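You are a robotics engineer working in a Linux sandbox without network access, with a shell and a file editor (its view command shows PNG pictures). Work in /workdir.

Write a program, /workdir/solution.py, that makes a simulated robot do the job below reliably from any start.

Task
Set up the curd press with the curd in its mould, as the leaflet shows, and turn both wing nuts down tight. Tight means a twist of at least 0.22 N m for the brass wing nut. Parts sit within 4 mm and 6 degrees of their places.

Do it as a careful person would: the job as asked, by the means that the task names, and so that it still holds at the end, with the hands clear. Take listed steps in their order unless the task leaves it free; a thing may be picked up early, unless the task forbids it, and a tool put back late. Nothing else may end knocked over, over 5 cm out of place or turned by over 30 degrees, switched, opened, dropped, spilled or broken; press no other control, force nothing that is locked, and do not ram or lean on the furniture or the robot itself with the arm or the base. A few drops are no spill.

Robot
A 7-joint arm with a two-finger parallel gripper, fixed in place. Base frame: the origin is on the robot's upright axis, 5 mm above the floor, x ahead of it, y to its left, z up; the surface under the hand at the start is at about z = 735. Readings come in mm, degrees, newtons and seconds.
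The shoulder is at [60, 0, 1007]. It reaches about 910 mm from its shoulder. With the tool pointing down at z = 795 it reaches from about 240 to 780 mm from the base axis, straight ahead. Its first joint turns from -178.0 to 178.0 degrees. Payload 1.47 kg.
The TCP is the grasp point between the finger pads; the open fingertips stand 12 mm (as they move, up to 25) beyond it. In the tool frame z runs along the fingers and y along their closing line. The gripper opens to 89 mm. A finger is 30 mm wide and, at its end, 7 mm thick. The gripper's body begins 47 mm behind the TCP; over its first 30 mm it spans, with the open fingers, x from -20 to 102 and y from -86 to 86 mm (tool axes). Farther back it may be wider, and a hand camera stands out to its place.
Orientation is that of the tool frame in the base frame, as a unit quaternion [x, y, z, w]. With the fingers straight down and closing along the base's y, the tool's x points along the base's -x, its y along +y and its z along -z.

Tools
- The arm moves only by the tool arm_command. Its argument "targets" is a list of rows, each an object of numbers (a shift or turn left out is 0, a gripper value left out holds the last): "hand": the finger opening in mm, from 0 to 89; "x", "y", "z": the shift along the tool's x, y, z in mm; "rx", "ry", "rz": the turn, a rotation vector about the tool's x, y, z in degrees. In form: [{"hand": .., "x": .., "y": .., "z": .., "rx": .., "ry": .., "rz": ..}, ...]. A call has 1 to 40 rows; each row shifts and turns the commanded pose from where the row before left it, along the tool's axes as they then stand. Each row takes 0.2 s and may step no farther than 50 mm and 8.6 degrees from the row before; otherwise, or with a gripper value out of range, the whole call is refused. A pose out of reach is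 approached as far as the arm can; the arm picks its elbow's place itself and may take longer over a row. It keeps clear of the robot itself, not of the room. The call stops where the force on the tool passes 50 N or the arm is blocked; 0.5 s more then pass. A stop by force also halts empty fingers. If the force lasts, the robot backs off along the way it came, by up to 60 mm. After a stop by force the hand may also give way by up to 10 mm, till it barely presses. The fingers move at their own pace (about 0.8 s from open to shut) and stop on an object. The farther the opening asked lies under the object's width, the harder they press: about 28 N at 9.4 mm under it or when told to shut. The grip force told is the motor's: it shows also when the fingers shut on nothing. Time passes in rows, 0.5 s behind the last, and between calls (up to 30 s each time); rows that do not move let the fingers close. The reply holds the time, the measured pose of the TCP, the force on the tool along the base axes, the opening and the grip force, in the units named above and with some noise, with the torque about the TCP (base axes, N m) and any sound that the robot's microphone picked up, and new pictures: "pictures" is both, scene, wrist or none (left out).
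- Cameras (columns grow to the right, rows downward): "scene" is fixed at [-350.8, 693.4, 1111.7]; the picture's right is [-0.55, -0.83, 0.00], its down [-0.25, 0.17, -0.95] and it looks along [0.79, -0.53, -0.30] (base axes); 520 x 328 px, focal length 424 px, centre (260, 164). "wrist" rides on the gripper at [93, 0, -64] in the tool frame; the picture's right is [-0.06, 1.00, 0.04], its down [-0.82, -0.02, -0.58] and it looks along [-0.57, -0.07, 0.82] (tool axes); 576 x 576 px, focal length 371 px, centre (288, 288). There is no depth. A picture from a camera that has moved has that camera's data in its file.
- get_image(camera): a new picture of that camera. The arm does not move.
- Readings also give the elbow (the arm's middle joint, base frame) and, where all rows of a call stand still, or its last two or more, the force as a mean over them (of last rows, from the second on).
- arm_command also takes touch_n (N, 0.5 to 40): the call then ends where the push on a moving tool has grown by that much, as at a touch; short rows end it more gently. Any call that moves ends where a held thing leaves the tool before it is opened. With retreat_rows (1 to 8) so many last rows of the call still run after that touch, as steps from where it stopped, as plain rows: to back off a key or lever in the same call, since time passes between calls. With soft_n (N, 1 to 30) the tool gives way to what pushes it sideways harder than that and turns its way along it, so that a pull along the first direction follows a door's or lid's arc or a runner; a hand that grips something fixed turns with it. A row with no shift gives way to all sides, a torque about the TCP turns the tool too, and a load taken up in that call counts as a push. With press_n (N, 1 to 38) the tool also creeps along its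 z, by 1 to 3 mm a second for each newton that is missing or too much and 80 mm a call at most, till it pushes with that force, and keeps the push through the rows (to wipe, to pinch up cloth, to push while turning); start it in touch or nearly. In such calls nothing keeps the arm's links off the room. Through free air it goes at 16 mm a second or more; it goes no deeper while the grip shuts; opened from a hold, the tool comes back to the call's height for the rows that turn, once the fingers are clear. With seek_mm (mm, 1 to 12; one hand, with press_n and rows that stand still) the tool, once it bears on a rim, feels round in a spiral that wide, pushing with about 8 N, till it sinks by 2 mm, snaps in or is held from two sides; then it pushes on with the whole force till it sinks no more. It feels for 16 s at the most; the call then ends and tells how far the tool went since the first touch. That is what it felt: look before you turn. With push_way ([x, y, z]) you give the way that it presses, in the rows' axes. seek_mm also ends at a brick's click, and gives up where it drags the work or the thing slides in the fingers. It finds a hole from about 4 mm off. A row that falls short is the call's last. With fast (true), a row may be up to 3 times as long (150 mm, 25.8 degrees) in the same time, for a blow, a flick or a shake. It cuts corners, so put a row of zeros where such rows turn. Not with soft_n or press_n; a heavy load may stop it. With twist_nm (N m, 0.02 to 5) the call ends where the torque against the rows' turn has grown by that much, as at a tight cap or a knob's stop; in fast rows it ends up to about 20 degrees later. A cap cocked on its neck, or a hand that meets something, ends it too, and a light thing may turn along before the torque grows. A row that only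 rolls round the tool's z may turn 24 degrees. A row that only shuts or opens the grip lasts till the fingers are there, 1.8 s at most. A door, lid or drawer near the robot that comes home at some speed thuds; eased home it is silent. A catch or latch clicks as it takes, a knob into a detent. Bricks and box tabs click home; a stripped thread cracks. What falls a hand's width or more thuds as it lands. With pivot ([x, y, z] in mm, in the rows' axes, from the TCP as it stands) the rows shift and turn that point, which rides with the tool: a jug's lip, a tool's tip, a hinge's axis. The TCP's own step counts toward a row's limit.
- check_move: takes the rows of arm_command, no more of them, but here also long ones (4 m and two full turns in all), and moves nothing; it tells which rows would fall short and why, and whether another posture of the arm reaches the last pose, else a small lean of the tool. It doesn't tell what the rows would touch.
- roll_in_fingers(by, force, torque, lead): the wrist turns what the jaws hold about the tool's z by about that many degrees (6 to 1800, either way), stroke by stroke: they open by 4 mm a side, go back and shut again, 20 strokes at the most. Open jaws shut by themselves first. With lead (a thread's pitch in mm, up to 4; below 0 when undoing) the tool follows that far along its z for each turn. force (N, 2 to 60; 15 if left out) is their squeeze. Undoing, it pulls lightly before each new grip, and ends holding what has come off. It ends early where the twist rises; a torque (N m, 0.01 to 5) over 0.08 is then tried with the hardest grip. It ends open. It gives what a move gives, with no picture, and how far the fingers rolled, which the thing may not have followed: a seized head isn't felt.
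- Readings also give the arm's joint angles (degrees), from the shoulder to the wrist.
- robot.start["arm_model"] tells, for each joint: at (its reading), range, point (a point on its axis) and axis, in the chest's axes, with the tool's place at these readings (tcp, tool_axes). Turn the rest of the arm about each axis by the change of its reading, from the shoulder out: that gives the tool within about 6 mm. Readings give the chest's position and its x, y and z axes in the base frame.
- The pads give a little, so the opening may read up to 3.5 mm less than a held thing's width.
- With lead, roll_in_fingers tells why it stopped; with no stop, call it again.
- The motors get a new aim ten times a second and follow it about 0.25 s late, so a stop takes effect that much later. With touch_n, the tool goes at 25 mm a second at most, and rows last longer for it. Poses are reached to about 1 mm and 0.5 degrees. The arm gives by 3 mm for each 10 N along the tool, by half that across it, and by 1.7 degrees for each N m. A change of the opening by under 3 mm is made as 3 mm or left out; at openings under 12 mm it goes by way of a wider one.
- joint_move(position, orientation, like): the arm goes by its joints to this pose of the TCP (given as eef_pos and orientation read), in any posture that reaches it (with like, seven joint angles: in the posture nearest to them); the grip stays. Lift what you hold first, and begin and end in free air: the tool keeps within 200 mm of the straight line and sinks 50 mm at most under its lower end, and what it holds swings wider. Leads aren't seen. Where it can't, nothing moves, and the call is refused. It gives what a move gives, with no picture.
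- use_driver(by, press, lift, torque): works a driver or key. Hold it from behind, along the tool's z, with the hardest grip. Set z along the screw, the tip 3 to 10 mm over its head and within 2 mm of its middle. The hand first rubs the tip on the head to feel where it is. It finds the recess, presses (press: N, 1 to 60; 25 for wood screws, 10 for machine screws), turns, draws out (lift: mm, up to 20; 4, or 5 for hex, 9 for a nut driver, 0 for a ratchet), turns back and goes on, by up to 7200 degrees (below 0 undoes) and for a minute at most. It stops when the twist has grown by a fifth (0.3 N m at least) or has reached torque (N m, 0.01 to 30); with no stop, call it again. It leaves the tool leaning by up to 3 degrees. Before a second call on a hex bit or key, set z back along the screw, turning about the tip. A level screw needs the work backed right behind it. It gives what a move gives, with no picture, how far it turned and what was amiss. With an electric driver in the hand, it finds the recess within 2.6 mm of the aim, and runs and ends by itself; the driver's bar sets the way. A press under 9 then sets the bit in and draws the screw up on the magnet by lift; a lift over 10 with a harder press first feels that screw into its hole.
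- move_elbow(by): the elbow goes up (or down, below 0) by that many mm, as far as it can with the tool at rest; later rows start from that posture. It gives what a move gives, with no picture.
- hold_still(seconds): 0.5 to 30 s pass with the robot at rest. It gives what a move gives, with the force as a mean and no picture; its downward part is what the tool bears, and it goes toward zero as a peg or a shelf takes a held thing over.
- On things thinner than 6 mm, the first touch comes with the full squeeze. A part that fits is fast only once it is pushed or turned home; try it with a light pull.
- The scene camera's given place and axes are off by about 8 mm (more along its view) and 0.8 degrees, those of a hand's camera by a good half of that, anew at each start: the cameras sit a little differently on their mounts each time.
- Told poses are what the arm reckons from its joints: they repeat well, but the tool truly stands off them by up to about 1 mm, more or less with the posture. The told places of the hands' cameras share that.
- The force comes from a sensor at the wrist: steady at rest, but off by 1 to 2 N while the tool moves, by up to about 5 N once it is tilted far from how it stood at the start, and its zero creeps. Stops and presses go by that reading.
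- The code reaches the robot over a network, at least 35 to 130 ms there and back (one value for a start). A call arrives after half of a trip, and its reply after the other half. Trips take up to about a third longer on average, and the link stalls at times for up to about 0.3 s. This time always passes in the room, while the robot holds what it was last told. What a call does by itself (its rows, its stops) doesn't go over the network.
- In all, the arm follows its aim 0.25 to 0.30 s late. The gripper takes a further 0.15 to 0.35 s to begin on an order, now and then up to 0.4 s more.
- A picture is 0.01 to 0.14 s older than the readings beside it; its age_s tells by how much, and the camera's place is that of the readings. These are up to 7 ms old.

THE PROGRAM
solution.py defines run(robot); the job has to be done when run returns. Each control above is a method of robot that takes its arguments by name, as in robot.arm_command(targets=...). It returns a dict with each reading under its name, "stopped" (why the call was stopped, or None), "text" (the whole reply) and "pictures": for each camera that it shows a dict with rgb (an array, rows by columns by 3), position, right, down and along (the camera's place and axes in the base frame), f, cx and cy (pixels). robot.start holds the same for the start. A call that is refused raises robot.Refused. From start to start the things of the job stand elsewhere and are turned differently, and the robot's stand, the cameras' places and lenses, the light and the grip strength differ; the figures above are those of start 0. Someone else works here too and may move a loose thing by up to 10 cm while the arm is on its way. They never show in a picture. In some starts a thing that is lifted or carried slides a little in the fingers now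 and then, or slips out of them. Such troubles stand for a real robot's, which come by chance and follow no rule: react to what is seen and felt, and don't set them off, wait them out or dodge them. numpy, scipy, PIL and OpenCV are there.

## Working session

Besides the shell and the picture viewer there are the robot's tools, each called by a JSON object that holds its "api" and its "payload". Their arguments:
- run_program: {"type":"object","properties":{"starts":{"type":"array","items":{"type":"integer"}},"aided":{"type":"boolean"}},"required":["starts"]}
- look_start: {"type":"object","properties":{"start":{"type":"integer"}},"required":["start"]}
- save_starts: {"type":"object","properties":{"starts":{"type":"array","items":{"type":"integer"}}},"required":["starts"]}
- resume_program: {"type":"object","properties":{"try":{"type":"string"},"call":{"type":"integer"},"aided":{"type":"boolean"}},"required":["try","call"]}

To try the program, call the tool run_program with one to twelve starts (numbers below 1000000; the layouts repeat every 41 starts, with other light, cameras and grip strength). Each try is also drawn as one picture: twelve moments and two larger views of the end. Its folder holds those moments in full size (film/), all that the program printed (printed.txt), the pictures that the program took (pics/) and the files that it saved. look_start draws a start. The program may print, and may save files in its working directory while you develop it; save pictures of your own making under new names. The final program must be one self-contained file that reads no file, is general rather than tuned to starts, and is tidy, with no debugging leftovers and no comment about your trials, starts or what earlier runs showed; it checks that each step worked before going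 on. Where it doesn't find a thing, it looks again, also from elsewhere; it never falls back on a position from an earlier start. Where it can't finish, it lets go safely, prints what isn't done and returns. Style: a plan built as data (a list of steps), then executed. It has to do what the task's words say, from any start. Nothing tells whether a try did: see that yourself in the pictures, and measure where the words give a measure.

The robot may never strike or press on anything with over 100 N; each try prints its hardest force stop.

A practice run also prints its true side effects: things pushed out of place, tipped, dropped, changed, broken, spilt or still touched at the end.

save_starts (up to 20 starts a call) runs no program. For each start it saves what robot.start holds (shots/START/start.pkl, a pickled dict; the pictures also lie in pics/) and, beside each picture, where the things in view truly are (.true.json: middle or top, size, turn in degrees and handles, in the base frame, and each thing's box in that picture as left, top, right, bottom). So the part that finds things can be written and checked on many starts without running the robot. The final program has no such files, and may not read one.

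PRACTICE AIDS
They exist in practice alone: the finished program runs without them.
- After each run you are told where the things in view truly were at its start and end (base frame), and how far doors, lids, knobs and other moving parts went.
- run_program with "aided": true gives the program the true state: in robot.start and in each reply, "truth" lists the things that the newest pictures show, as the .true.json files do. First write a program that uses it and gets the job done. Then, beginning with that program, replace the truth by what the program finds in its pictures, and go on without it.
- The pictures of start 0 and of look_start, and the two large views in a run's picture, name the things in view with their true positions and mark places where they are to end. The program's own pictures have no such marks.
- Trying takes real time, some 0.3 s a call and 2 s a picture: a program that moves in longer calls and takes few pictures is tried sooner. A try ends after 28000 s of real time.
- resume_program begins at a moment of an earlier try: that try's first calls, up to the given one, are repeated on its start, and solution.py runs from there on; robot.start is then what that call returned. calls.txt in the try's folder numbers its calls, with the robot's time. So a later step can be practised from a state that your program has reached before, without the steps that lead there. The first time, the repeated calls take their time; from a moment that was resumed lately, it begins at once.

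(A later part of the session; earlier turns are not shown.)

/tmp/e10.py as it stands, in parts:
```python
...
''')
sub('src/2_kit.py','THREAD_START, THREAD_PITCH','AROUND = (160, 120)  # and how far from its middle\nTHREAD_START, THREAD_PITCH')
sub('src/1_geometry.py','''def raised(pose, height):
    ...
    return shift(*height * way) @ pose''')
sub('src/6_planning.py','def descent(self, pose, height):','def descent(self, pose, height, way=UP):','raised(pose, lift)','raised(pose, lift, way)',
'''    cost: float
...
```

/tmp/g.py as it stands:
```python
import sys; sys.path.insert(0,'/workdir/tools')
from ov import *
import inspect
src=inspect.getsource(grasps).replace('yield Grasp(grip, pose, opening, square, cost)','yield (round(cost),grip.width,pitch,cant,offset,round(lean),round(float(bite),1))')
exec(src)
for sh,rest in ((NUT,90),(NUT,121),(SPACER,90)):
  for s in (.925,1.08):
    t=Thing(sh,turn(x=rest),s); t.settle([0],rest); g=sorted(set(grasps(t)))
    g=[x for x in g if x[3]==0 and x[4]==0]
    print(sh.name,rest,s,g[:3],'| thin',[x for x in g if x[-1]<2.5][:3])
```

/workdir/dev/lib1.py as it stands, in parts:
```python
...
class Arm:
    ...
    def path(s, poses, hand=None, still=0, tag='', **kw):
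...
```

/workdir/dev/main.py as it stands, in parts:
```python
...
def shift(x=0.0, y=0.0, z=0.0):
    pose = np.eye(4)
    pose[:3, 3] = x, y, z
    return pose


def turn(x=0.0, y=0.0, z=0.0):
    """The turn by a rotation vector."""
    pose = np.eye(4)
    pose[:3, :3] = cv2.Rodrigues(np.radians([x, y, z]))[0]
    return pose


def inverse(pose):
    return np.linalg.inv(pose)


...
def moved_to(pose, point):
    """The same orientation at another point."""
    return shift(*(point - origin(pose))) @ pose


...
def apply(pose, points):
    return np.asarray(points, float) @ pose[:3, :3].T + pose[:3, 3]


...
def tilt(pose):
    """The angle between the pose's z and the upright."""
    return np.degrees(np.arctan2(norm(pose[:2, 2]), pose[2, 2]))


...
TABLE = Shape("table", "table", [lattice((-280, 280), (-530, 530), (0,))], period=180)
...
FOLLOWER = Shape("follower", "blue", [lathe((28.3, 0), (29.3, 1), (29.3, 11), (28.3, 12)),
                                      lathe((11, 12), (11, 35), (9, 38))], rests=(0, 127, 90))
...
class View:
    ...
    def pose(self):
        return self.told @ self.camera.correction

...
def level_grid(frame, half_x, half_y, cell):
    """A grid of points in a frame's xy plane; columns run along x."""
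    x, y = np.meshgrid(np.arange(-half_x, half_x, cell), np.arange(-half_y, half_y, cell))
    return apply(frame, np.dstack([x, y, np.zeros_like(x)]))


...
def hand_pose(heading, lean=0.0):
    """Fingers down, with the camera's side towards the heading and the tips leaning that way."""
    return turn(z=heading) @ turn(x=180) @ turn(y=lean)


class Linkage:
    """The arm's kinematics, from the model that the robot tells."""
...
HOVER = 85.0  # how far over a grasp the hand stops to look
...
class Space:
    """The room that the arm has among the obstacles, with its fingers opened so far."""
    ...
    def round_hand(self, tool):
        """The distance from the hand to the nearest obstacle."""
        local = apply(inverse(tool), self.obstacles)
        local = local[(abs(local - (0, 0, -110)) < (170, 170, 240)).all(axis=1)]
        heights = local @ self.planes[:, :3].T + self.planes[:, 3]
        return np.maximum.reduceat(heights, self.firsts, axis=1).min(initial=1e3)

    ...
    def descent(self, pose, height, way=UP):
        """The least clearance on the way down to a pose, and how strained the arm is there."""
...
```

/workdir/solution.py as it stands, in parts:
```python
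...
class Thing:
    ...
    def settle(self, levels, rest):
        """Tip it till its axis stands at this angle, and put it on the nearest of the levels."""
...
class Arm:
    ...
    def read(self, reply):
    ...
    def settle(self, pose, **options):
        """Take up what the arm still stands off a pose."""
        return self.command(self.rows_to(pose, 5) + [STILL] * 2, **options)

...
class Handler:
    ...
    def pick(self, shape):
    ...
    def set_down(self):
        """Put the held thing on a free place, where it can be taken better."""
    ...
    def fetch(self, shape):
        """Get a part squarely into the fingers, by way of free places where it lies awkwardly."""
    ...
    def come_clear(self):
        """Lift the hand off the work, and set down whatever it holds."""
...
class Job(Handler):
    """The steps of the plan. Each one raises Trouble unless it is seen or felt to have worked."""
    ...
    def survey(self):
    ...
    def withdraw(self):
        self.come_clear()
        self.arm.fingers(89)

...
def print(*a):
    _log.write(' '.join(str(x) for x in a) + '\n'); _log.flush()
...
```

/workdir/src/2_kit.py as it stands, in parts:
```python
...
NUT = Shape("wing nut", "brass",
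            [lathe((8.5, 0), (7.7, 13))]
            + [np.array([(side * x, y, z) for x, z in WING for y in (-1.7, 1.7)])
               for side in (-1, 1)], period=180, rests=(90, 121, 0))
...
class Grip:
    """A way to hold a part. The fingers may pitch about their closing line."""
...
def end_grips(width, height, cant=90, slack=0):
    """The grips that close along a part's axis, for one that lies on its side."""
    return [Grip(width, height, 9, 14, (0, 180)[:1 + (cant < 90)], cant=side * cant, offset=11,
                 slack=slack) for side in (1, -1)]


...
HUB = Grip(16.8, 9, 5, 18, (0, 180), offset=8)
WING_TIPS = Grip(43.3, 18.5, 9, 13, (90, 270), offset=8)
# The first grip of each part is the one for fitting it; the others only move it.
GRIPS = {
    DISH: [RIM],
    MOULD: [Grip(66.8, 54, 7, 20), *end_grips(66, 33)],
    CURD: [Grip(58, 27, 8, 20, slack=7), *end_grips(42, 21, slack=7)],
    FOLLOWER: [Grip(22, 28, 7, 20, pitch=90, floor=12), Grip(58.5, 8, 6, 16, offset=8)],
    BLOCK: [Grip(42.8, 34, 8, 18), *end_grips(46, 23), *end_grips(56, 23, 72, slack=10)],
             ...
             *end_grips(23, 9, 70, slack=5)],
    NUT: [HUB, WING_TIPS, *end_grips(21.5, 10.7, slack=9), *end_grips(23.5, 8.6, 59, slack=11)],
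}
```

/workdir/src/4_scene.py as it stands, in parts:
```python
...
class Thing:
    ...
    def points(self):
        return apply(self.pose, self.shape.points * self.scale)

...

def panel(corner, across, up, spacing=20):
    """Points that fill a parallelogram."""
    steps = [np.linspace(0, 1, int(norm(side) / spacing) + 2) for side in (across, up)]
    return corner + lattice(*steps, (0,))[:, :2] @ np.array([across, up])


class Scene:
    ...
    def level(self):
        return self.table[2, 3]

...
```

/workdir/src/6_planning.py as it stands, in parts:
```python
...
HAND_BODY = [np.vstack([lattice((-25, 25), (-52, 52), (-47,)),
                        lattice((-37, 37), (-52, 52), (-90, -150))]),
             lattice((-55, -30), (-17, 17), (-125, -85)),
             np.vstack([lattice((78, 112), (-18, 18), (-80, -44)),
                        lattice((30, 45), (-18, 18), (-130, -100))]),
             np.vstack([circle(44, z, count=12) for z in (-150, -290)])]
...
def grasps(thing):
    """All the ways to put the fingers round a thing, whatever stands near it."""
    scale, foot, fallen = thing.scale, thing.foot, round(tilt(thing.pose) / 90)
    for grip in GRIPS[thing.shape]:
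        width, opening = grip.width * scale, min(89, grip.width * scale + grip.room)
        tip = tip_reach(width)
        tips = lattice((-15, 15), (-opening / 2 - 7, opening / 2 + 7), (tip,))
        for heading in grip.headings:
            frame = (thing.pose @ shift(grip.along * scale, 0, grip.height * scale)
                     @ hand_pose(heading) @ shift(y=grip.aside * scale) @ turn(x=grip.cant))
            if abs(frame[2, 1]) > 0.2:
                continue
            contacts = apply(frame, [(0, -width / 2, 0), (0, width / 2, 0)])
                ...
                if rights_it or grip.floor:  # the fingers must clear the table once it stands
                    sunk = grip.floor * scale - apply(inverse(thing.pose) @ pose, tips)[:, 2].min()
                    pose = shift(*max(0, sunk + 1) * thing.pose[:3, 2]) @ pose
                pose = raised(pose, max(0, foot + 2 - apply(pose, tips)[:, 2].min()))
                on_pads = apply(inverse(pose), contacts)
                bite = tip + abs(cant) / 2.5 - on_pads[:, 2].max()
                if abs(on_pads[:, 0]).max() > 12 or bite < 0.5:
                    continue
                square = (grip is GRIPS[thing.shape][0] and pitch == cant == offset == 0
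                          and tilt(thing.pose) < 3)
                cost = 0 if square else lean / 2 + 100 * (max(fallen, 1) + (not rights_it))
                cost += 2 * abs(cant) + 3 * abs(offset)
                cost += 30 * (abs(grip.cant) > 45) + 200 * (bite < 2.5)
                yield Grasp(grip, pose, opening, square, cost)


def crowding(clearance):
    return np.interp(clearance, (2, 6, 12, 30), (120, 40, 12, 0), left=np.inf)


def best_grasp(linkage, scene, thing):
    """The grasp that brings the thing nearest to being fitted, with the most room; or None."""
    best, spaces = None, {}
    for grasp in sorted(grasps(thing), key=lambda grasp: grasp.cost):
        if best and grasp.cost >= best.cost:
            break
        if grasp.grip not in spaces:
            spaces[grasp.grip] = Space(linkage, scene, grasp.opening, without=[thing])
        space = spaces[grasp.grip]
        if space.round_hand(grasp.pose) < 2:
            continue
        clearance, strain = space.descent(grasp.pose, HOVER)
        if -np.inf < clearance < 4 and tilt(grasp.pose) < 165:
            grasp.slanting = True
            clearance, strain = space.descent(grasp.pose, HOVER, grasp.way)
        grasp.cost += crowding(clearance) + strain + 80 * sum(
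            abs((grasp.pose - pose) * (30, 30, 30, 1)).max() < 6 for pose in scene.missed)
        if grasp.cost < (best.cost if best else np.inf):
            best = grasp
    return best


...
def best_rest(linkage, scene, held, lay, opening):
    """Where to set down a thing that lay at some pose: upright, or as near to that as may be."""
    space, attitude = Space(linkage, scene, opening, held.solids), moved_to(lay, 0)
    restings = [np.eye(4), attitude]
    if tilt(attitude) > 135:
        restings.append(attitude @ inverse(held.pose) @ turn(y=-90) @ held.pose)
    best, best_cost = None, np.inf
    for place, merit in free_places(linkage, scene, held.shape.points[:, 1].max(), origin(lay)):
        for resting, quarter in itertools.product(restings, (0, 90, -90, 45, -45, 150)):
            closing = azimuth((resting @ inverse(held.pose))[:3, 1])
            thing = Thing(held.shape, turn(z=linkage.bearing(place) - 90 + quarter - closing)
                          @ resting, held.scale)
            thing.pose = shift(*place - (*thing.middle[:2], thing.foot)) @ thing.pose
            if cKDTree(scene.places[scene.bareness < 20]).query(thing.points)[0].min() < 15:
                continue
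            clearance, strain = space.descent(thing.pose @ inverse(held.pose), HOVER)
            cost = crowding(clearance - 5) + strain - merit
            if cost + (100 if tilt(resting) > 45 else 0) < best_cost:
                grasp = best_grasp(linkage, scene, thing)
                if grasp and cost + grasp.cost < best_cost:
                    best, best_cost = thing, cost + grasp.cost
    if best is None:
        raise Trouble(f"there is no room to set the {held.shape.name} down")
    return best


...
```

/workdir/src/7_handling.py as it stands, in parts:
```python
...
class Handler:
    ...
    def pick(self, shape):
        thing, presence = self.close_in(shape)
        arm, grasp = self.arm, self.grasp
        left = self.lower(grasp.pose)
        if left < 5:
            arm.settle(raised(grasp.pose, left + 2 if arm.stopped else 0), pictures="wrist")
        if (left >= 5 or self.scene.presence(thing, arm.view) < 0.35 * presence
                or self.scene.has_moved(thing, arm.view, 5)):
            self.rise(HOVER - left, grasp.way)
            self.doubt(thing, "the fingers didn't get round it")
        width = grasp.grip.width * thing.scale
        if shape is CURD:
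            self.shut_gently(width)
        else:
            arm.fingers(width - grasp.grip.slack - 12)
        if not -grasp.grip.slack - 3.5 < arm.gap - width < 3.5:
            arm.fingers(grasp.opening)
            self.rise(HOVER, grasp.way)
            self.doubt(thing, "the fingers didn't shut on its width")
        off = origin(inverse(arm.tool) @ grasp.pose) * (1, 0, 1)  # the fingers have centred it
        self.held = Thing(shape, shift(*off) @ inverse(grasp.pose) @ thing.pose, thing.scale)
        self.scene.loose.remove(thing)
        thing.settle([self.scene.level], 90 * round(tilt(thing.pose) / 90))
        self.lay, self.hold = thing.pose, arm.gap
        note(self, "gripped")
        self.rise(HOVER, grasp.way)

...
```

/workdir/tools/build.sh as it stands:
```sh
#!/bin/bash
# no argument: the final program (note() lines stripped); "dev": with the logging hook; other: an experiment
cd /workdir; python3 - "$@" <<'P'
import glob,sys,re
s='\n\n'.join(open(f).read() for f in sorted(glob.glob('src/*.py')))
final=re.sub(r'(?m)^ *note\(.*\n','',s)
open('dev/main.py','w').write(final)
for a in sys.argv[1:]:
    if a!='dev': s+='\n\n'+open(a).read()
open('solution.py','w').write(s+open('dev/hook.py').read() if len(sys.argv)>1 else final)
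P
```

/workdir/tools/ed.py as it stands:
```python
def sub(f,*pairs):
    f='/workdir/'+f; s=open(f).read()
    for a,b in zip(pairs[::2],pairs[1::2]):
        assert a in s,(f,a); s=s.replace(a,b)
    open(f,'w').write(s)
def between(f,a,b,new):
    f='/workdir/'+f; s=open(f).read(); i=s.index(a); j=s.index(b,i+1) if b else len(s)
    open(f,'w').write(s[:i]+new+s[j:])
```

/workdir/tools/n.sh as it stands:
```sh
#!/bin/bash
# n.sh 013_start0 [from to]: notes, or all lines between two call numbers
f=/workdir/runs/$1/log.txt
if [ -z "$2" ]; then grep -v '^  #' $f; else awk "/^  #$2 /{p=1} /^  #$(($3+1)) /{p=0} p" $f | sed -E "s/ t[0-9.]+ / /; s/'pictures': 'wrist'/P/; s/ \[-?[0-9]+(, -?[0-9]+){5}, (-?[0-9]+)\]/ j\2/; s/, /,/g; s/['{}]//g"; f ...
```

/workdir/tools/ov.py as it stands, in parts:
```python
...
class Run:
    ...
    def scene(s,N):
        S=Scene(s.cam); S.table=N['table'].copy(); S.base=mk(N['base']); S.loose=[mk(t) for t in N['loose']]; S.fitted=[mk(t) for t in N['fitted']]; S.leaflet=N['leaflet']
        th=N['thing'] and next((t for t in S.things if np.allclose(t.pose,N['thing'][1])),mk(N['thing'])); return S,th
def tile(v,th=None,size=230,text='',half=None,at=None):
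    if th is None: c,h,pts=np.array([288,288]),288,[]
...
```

```bash
cd /workdir && python3 - <<'E'
import sys; sys.path.insert(0,'tools')
from ed import *
sub('src/2_kit.py','''WING_TIPS = Grip(43.3, 18.5, 9, 13, (90, 270), offset=8)
# The first grip of each part is the one for fitting it; the others only move it.
''','''WING_TIPS = Grip(43.3, 18.5, 9, 13, (90, 270), offset=8)
WING_EDGES = Grip(43.3, 14, 9, 13, (90, 270), offset=8, slack=3)
# The first grip of each part is the one for fitting it; the others, the best first, only move it.
''','''    NUT: [HUB, WING_TIPS, *end_grips(21.5, 10.7, slack=9), *end_grips(23.5, 8.6, 59, slack=11)],
''','''    NUT: [HUB, WING_TIPS, WING_EDGES, *end_grips(21.5, 10.7, slack=9),
          *end_grips(23.5, 8.6, 59, slack=11)],
''')
sub('src/6_planning.py','    for grip in GRIPS[thing.shape]:\n','    for rank, grip in enumerate(GRIPS[thing.shape]):\n',
'''                square = (grip is GRIPS[thing.shape][0] and pitch == cant == offset == 0
                          and tilt(thing.pose) < 3)
''','''                square = rank == pitch == cant == offset == 0 and tilt(thing.pose) < 3
''','''                cost += 2 * abs(cant) + 3 * abs(offset)
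                cost += 30 * (abs(grip.cant) > 45) + 200 * (bite < 2.5)
''','''                cost += 12 * rank + 2 * abs(cant) + 3 * abs(offset) + 200 * (bite < 2.5)
''')
E
tools/build.sh dev; python3 /tmp/g.py | cut -c1-130; cat dev/e10.py; tools/n.sh 034_start222 | sed -n '4,22p' | cut -c1-120
```

```text
wing nut 90 0.925 [(142, 43.3, -30, 0, 0, 60, 3.9), (142, 43.3, 30, 0, 0, 60, 3.9), (212, 43.3, -90, 0, 0, 0, 5.9)] | thin [(422, 
wing nut 90 1.08 [(142, 43.3, -30, 0, 0, 60, 6.1), (142, 43.3, 30, 0, 0, 60, 6.1), (154, 43.3, -30, 0, 0, 60, 2.8)] | thin []
wing nut 121 0.925 [(224, 43.3, -120, 0, 0, 1, 3.4), (224, 43.3, 120, 0, 0, 1, 3.4), (226, 43.3, -125, 0, 0, 4, 2.6)] | thin [(412
wing nut 121 1.08 [(224, 43.3, -120, 0, 0, 1, 4.3), (224, 43.3, 120, 0, 0, 1, 4.3), (226, 43.3, -125, 0, 0, 4, 3.6)] | thin [(412,
spacer 90 0.925 [(142, 22, -30, 0, 0, 60, 3.4), (142, 22, 30, 0, 0, 60, 3.4), (200, 22, -90, 0, 0, 0, 8.2)] | thin []
spacer 90 1.08 [(142, 22, -30, 0, 0, 60, 5.2), (142, 22, 30, 0, 0, 60, 5.2), (200, 22, -90, 0, 0, 0, 9.9)] | thin [(330, 22, -30, 
def run(robot):
    global grasps
    job=Job(robot); job.survey(); orig=grasps; S=job.scene
    for shape,angle in ((SPACER,90),(BLOCK,90),(MOULD,90),(FOLLOWER,102)):
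        print('==',shape.name)
        try:
            job.fetch(shape); job.set_down(); mine=S.loose[-1]
            grasps=lambda t:[g for g in orig(t) if 180-tilt(g.pose)>54 and g.grip is GRIPS[shape][0] and t is mine and g.pose[2,0]>0]
            job.pick(shape); grasps=orig
            pose=job.arm.tool@turn(y=-angle)
            job.travel(pose); job.lower(raised(pose,-75)); job.lower(raised(pose,-125),0,1.5,2.5); job.let_go(20); job.rise(100)
            job.last_seen[shape]=origin(pose); job.arm.fingers(89); note(job,'laid',mine); others=[t for t in S.loose if t.shape is shape]; S.fitted+=others; [S.loose.remove(t) for t in others]
        except Trouble as e:
            print('TROUBLE setup',e); grasps=orig; job.come_clear(); continue
        for k in range(3):
            try:
                if shape is not FOLLOWER and k==0:
                    grasps=lambda t:[g for g in orig(t) if norm(t.middle-origin(pose))<150 and (not lies(t.pose) and shape is not SPACER or abs(g.grip.cant)>45 and (shape is not SPACER or abs(g.grip.cant)<80))]
                    job.pick(shape); grasps=orig; job.set_down()
                job.fetch(shape); job.set_down(); print('OK'); break
            except Trouble as e:
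                print('TROUBLE',e); grasps=orig; job.come_clear()
    job.withdraw()
== put the drip dish in the ring
N#39 tracked drip dish [199.3 470.7 742.9] foot 0.0 
N#43 gripped held 
N#48 over seat held 
N#50 gate held 
N#51 caught 7.2 held 
N#52 left 6.4 held 
N#63 fitted off 3.0 match 0.999 drip dish [448.2 370.3 781.4] foot 38.6 
put the drip dish in the ring: the drip dish sits off its seat
N#77 base press base [449.4 370.9 749.7] foot -1.9 
N#84 tracked drip dish [448.3 370.3 781.6] foot 38.7 
N#88 gripped held 
N#91 over seat held 
N#93 gate held 
N#94 left 2.3 held 
N#105 fitted off 1.7 match 0.999 drip dish [450.8 371.6 781.4] foot 38.5 
== stand the mould in the dish
N#112 tracked mould [132.9 583.3 764.1] foot 0.0 
N#116 gripped held 
```

```bash
cd /workdir; cat > dev/e11.py <<'E'
def run(robot):
    global grasps
    job=Job(robot); job.survey(); orig=grasps; S=job.scene
    for k in range(2):
        try:
            grasps=lambda t:[g for g in orig(t) if 180-tilt(g.pose)<21 and g.grip is WING_TIPS]
            job.pick(NUT); grasps=orig
            t=Thing(NUT,job.lay,S.scale); t.settle([S.level],121); job.lay=t.pose; job.set_down()
            mine=S.loose[-1]; others=[t for t in S.loose if t.shape is NUT and t is not mine]; S.fitted+=others; [S.loose.remove(t) for t in others]
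            job.fetch(NUT); job.set_down(); print('OK')
            S.fitted=[S.loose.pop()]; S.loose+=others
        except Trouble as e:
            print('TROUBLE',e); grasps=orig; job.come_clear()
    job.withdraw()
E
tools/build.sh dev/e11.py; grep -c WING_EDGES solution.py
```

```text
2
```

{"api": "run_program", "payload": {"starts": [0,10,12], "aided": true}}

```text
start 0: the program ran to its end; ended at 104 s after 46 calls; force stops 0; side effects: press nut0 is still touched; picture: runs/035_start0/film.png
truly, at the start (base frame, mm): curd press base middle [465.0, 148.0, 836.0], turned -56.0 degrees; steel drip dish middle [274.0, 255.0, 746.0], turned -45.0 degrees; white mould middle [264.0, 520.0, 774.0], turned -77.0 degrees; round curd middle [199.0, 385.0, 756.0], turned 13.0 degrees; blue follower disc middle [147.0, 494.0, 754.0], turned -144.0 degrees; wooden pusher block middle [388.0, 22.0, 758.0], turned -149.0 degrees; pressure bar middle [580.0, -82.0, 744.0], turned 114.0 degrees; black spacer middle [613.0, -316.0, 744.0], turned 164.0 degrees; black spacer middle [539.0, -115.0, 744.0], turned 30.0 degrees; brass wing nut middle [715.0, -78.0, 743.0], turned 116.0 degrees; brass wing nut middle [562.0, -192.0, 743.0], turned -107.0 degrees; small slate board middle [304.0, 520.0, 738.0], turned -11.0 degrees; leaflet middle [663.0, 240.0, 862.0], turned -59.0 degrees
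truly, at the end (base frame, mm): curd press base middle [465.0, 148.0, 836.0], turned -56.0 degrees; steel drip dish middle [274.0, 255.0, 746.0], turned -45.0 degrees; white mould middle [264.0, 520.0, 774.0], turned -77.0 degrees; round curd middle [199.0, 385.0, 756.0], turned 13.0 degrees; blue follower disc middle [147.0, 494.0, 754.0], turned -144.0 degrees; wooden pusher block middle [388.0, 22.0, 758.0], turned -149.0 degrees; pressure bar middle [580.0, -82.0, 744.0], turned 114.0 degrees; black spacer middle [613.0, -316.0, 744.0], turned 164.0 degrees; black spacer middle [539.0, -115.0, 744.0], turned 30.0 degrees; brass wing nut middle [715.0, -78.0, 1000.0], turned 115.0 degrees; brass wing nut middle [562.0, -192.0, 743.0], turned -107.0 degrees; pod machine lid middle [935.0, -341.0, 1118.0], turned to -0.0 degrees (shut 0.0, open 95.0); leaflet middle [663.0, 240.0, 862.0], turned -59.0 degrees; pod coffee machine middle [1015.0, -360.0, 1025.0], turned -104.0 degrees
truly, parts that move: pod machine lid turns from 0 (shut) to 95 (open) degrees: -0 at the start, -0 to -0 on the way, -0 at the end

start 10: the program ran to its end; ended at 102 s after 46 calls; force stops 0; side effects: press nut1 is still touched; picture: runs/035_start10/film.png
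truly, at the start (base frame, mm): curd press base middle [505.0, 253.0, 837.0], turned 112.0 degrees; steel drip dish middle [272.0, 373.0, 749.0], turned -51.0 degrees; white mould middle [666.0, 120.0, 770.0], turned -18.0 degrees; round curd middle [233.0, 618.0, 759.0], turned 59.0 degrees; blue follower disc middle [160.0, 476.0, 757.0], turned 67.0 degrees; wooden pusher block middle [394.0, 474.0, 761.0], turned -43.0 degrees; pressure bar middle [798.0, 52.0, 747.0], turned 69.0 degrees; black spacer middle [687.0, 218.0, 747.0], turned 14.0 degrees; black spacer middle [748.0, -161.0, 747.0], turned 154.0 degrees; brass wing nut middle [727.0, -83.0, 747.0], turned 98.0 degrees; brass wing nut middle [654.0, -48.0, 747.0], turned 79.0 degrees; yellow mug middle [848.0, -306.0, 957.0], turned -103.0 degrees
truly, at the end (base frame, mm): curd press base middle [505.0, 253.0, 837.0], turned 112.0 degrees; steel drip dish middle [272.0, 373.0, 749.0], turned -51.0 degrees; white mould middle [666.0, 120.0, 770.0], turned -18.0 degrees; round curd middle [233.0, 618.0, 759.0], turned 59.0 degrees; blue follower disc middle [160.0, 476.0, 757.0], turned 67.0 degrees; wooden pusher block middle [394.0, 474.0, 761.0], turned -43.0 degrees; pressure bar middle [798.0, 52.0, 747.0], turned 69.0 degrees; black spacer middle [687.0, 218.0, 747.0], turned 14.0 degrees; black spacer middle [748.0, -161.0, 747.0], turned 154.0 degrees; brass wing nut middle [727.0, -83.0, 747.0], turned 98.0 degrees; brass wing nut middle [653.0, -47.0, 998.0], turned 79.0 degrees; yellow mug middle [848.0, -306.0, 957.0], turned -103.0 degrees

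start 12: the program ran to its end; ended at 420 s after 165 calls; force stops 0; side effects: none; picture: runs/035_start12/film.png
truly, at the start (base frame, mm): curd press base middle [446.0, -1.0, 854.0], turned -87.0 degrees; steel drip dish middle [364.0, 213.0, 757.0], turned 17.0 degrees; white mould middle [329.0, 351.0, 780.0], turned -129.0 degrees; round curd middle [476.0, 250.0, 768.0], turned -39.0 degrees; blue follower disc middle [335.0, 474.0, 765.0], turned -86.0 degrees; wooden pusher block middle [602.0, 120.0, 770.0], turned -10.0 degrees; pressure bar middle [574.0, -301.0, 755.0], turned -21.0 degrees; black spacer middle [409.0, -250.0, 755.0], turned 12.0 degrees; black spacer middle [607.0, 4.0, 755.0], turned 88.0 degrees; brass wing nut middle [433.0, -191.0, 754.0], turned -169.0 degrees; brass wing nut middle [590.0, -153.0, 754.0], turned -120.0 degrees; leaflet middle [753.0, 102.0, 876.0], turned -80.0 degrees
truly, at the end (base frame, mm): curd press base middle [446.0, -1.0, 854.0], turned -87.0 degrees; steel drip dish middle [364.0, 213.0, 757.0], turned 17.0 degrees; white mould middle [329.0, 351.0, 780.0], turned -129.0 degrees; round curd middle [476.0, 250.0, 768.0], turned -39.0 degrees; blue follower disc middle [335.0, 474.0, 765.0], turned -86.0 degrees; wooden pusher block middle [602.0, 120.0, 770.0], turned -10.0 degrees; pressure bar middle [574.0, -301.0, 755.0], turned -21.0 degrees; black spacer middle [409.0, -250.0, 755.0], turned 12.0 degrees; black spacer middle [607.0, 4.0, 755.0], turned 88.0 degrees; brass wing nut middle [445.0, 356.0, 757.0], turned 43.0 degrees; brass wing nut middle [613.0, -190.0, 757.0], turned -19.0 degrees; small slate board middle [496.0, 452.0, 748.0], turned -28.0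 degrees
```

```bash
cd /workdir && for s in 0 12; do tools/n.sh 035_start$s | grep -v "over rest\|base\|table felt" | sed -E 's/wing nut \[[^]]*\] foot [^ ]*//; s/ s 1.[0-9]+//' | cut -c1-100; done
```

```text
N#40 tracked  tilt 90 ERR [-0.8 -0.4 0.4] yaw 0.9 truetilt 90
N#44 gripped held ERR [-0.5 0.2 0.3] yaw 2.3 truetilt 90
TROUBLE there is no room to set the wing nut down
CRASH ling of the above exception, another exception occurred: | Traceback (most recent call last): 
cpu 16.672
N#42 tracked  tilt 90 ERR [0.9 -0.2 0.3] yaw -0.6 truetilt 90
N#46 gripped held ERR [0.7 -0.4 0.2] yaw -0.6 truetilt 90
N#57 tracked  tilt 121 ERR [0.8 0.4 6.3] yaw 0.5 truetilt 121
N#61 gripped held ERR [0.1 1.2 6.3] yaw -0.6 truetilt 120
N#72 tracked  tilt 90 ERR [0.5 0.7 5.3] truetilt 90
N#76 gripped held ERR [0.6 0.7 5.3] yaw 0.2 truetilt 90
N#88 tracked  ERR [0.8 0.1 0.3] yaw -0.3
N#92 gripped held ERR [0.7 -0. 0.2] yaw -0.2
OK
N#105 tracked  tilt 90 ERR [0.3 -0.8 0.3] yaw -0.6 truetilt 90
N#109 gripped held ERR [-0.2 -1. 0.4] yaw -0.6 truetilt 90
N#122 tracked  tilt 121 ERR [0.4 0.2 6.3] yaw 0.4 truetilt 121
N#126 gripped held ERR [-0.3 -0.5 6.3] yaw 0.1 truetilt 120
N#138 tracked  tilt 90 ERR [1.3 -0.8 5.3] yaw -1.1 truetilt 90
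N#142 gripped held ERR [0. -0. 5.4] yaw -0.6 truetilt 90
N#153 tracked  ERR [0.1 0.5 0.3] yaw -0.3
N#157 gripped held ERR [0.1 0.3 0.3] yaw -0.3
OK
cpu 43.119
```

```bash
cd /workdir && cat > tools/t13.py <<'E'
# t13.py: for fallen parts at random places: is there a grasp, and then a way to set it down?
import sys; sys.path.insert(0,'/workdir/tools')
from ov import *
R=Run('035_start0'); S,_=R.scene(R.notes[-1]); L=Linkage(R.calls[0][2]); S.loose=[]
S.places=level_grid(S.table,280,530,10).reshape(-1,3); S.bareness=(TABLE.points.max(0)-abs(apply(inverse(S.table),S.places)))[:,:2].min(1)+10
rng=np.random.default_rng(1)
for sh,rest in ((NUT,121),(FOLLOWER,127),(NUT,90)):
    o=[]
    for k in range(8):
        t=Thing(sh,S.table@shift(rng.uniform(-200,50),rng.uniform(-400,-200),0)@turn(z=rng.uniform(0,360))@turn(x=rest),rng.uniform(.925,1.08)); t.settle([S.level],rest)
        g=best_grasp(L,S,t)
        if not g: o.append('nograsp'); continue
        held=Thing(sh,inverse(g.pose)@t.pose,t.scale); t.settle([S.level],90)
        cam=apply(t.pose@inverse(held.pose),HAND_BODY[2])[:,2].min()-S.level
        try: r='%.0f'%tilt(best_rest(L,S,held,t.pose,g.opening).pose)
        except Trouble: r='STUCK'
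        o.append('w%.0f cam%.0f->%s'%(g.grip.width,cam,r))
    print(sh.name,rest,' | '.join(o))
E
python3 tools/t13.py; python3 - <<'E'
import sys; sys.path.insert(0,'tools')
from ed import *
sub('src/6_planning.py','''    scale, foot, fallen = thing.scale, thing.foot, round(tilt(thing.pose) / 90)
''','''    scale, foot, fallen = thing.scale, thing.foot, round(tilt(thing.pose) / 90)
    levelling, body = thing.levelled(foot) @ inverse(thing.pose), np.vstack(HAND_BODY)
''','''+ 200 * (bite < 2.5)
''','''+ 200 * (bite < 2.5)
                cost += 100 * (apply(levelling @ pose, body)[:, 2].min() < foot + 8)
''','''    restings = [np.eye(4), attitude]
''','''    last_resort = moved_to(hand_pose(0) @ held.pose, 0)  # with the fingers straight down
    restings = [np.eye(4), attitude, last_resort]
''','''            cost = crowding(clearance - 5) + strain - merit
''','''            cost = crowding(clearance - 5) + strain - merit + 500 * (resting is last_resort)
''')
sub('src/4_scene.py','''

def panel(''','''
    def levelled(self, level):
        """Its pose if it stood or lay squarely on that level."""
        twin = Thing(self.shape, self.pose, self.scale)
        twin.settle([level], 90 * round(tilt(self.pose) / 90))
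        return twin.pose


def panel(''')
sub('src/7_handling.py','''        thing.settle([self.scene.level], 90 * round(tilt(thing.pose) / 90))
        self.lay, self.hold = thing.pose, arm.gap
''','''        self.lay, self.hold = thing.levelled(self.scene.level), arm.gap
''')
E
tools/build.sh dev; echo after; python3 tools/t13.py
```

```text
wing nut 121 w43 cam102->90 | w43 cam8->90 | w43 cam8->90 | w43 cam103->90 | w43 cam103->90 | w43 cam7->90 | w43 cam8->90 | w43 cam8->90
follower 127 w58 cam12->90 | w58 cam10->90 | w58 cam10->90 | w58 cam12->90 | w58 cam12->90 | w58 cam119->90 | w58 cam11->90 | w58 cam12->90
wing nut 90 w43 cam69->90 | w43 cam70->90 | w43 cam70->90 | w43 cam103->0 | w43 cam103->0 | w43 cam103->0 | w43 cam70->90 | w43 cam70->90
after
wing nut 121 w43 cam102->90 | w43 cam103->90 | w43 cam103->90 | w43 cam103->90 | w43 cam103->90 | w43 cam102->90 | w43 cam103->90 | w43 cam103->90
follower 127 w58 cam12->90 | w58 cam10->90 | w58 cam10->90 | w58 cam12->90 | w58 cam12->90 | w58 cam119->90 | w58 cam11->90 | w58 cam12->90
wing nut 90 w43 cam69->90 | w43 cam70->90 | w43 cam70->90 | w43 cam103->0 | w43 cam103->0 | w43 cam103->0 | w43 cam70->90 | w43 cam70->90
```

```bash
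cd /workdir && sed -i 's/WING_EDGES = Grip(43.3, 14, 9, 13, (90, 270), offset=8, slack=3)/WING_EDGES = Grip(43.3, 14, 9, 13, (90, 270), offset=11, slack=3)/' src/2_kit.py && tools/build.sh dev && cat > tools/t14.py <<'E'
# t14.py: graspability of parts that lie on the table close round the base
import sys; sys.path.insert(0,'/workdir/tools')
from ov import *
for name,n in (('034_start205',765),('033_start13',210)):
    R=Run(name); N=[N for N in R.notes if N['n']==n][0]; S,th=R.scene(N); L=Linkage(R.calls[0][2]); I=inverse(S.base.pose)
    g=best_grasp(L,S,th); print(name,apply(I,th.middle),g and (g.grip.width,round(g.cost),round(180-tilt(g.pose))))
    if not g:
        sp={}; o=[]
        for g in grasps(th):
            s=sp.get(g.grip) or sp.setdefault(g.grip,Space(L,S,g.opening,without=[th])); c=s.round_hand(g.pose)
            if c>-6: o.append((min(c,max(s.descent(g.pose,HOVER)[0],s.descent(g.pose,HOVER,-g.pose[:3,2])[0])),c,g))
        o.sort(key=lambda x:-x[0])
        for d,c,g in o[:4]: print('  %.1f %.1f'%(d,c),g.grip.width,'lean %.0f'%(180-tilt(g.pose)),(I@g.pose)[:3,0],(I@g.pose)[:3,2])
E
python3 tools/t14.py
```

```text
034_start205 [ 45.7 -95.7   9.4] None
  5.9 5.9 43.3 lean 15 [-0.1 -1.  -0.3] [ 0.   0.3 -1. ]
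  4.8 4.8 43.3 lean 10 [-0.1 -1.  -0.2] [ 0.   0.2 -1. ]
  3.2 3.2 43.3 lean 5 [-0.1 -1.  -0.1] [ 0.   0.1 -1. ]
  1.9 1.9 43.3 lean 10 [-0.1 -1.  -0. ] [-0.2  0.  -1. ]
033_start13 [  77.1 -128.5   19.9] (58.5, 339, 2)
```

```bash
cd /workdir && python3 - <<'E'
import sys; sys.path.insert(0,'tools')
from ed import *
sub('tools/ov.py',"S.leaflet=N['leaflet']\n","""S.leaflet=N['leaflet']
        if S.leaflet: q=S.leaflet[0]; S.furniture=panel(q[0],q[2]-q[0],q[1]-q[0],15)
""")
sub('src/6_planning.py','tilt(grasp.pose) < 165','tilt(grasp.pose) < 172')
E
tools/build.sh dev; python3 tools/t14.py
```

```text
034_start205 [ 45.7 -95.7   9.4] None
  -2.7 -2.7 21.5 lean 31 [-0.9  0.1  0.5] [-0.5 -0.1 -0.9]
  -2.7 -2.7 21.5 lean 31 [ 0.9 -0.1 -0.5] [-0.5 -0.1 -0.9]
  -2.7 -2.7 21.5 lean 36 [-0.8  0.1  0.6] [-0.6 -0.1 -0.8]
  -2.7 -2.7 21.5 lean 36 [ 0.8 -0.1 -0.6] [-0.6 -0.1 -0.8]
033_start13 [  77.1 -128.5   19.9] None
  -22.7 -3.3 58.5 lean 13 [ 0.1 -1.   0.2] [ 0.  -0.2 -1. ]
  -27.9 -3.5 58.5 lean 18 [ 0.1 -0.9  0.3] [ 0.  -0.3 -1. ]
  -32.9 0.4 58.5 lean 18 [ 0.1 -0.9  0.3] [ 0.  -0.3 -1. ]
  -36.8 -3.6 58.5 lean 18 [ 0.1 -0.9  0.3] [ 0.  -0.3 -1. ]
```

```bash
cd /workdir && tools/build.sh && python3 -c "import solution" && awk 'length>100' solution.py; grep -n "note(\|pickle\|open(" solution.py; python3 -m pyflakes solution.py 2>&1 | head -3; python3 - <<'E'
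import re,ast
s=open('/workdir/solution.py').read(); t=ast.parse(s)
names={n.name for n in ast.walk(t) if isinstance(n,(ast.FunctionDef,ast.ClassDef))}|{x.id for n in t.body if isinstance(n,ast.Assign) for g in n.targets for x in ast.walk(g) if isinstance(x,ast.Name)}
print([n for n in names if len(re.findall(r'\b'+n+r'\b',s))<2], len(s.splitlines()))
E
cp -r src bak/src_036; head -24 solution.py
```

```text
python3.13: No module named pyflakes
[] 1880
"""Set up the curd press as its leaflet shows and turn both wing nuts down tight.

Lengths are in mm and angles in degrees. A pose is a 4 x 4 matrix in the robot's base frame.
"""
import itertools
from dataclasses import dataclass, field
from functools import cached_property, lru_cache
from typing import Callable

import cv2
import numpy as np
from scipy.optimize import least_squares
from scipy.spatial import ConvexHull, cKDTree
from scipy.spatial.transform import Rotation


class Trouble(Exception):
    """A step did not work out."""


# ---------------------------------------------------------------- geometry

UP = np.array([0.0, 0.0, 1.0])
```

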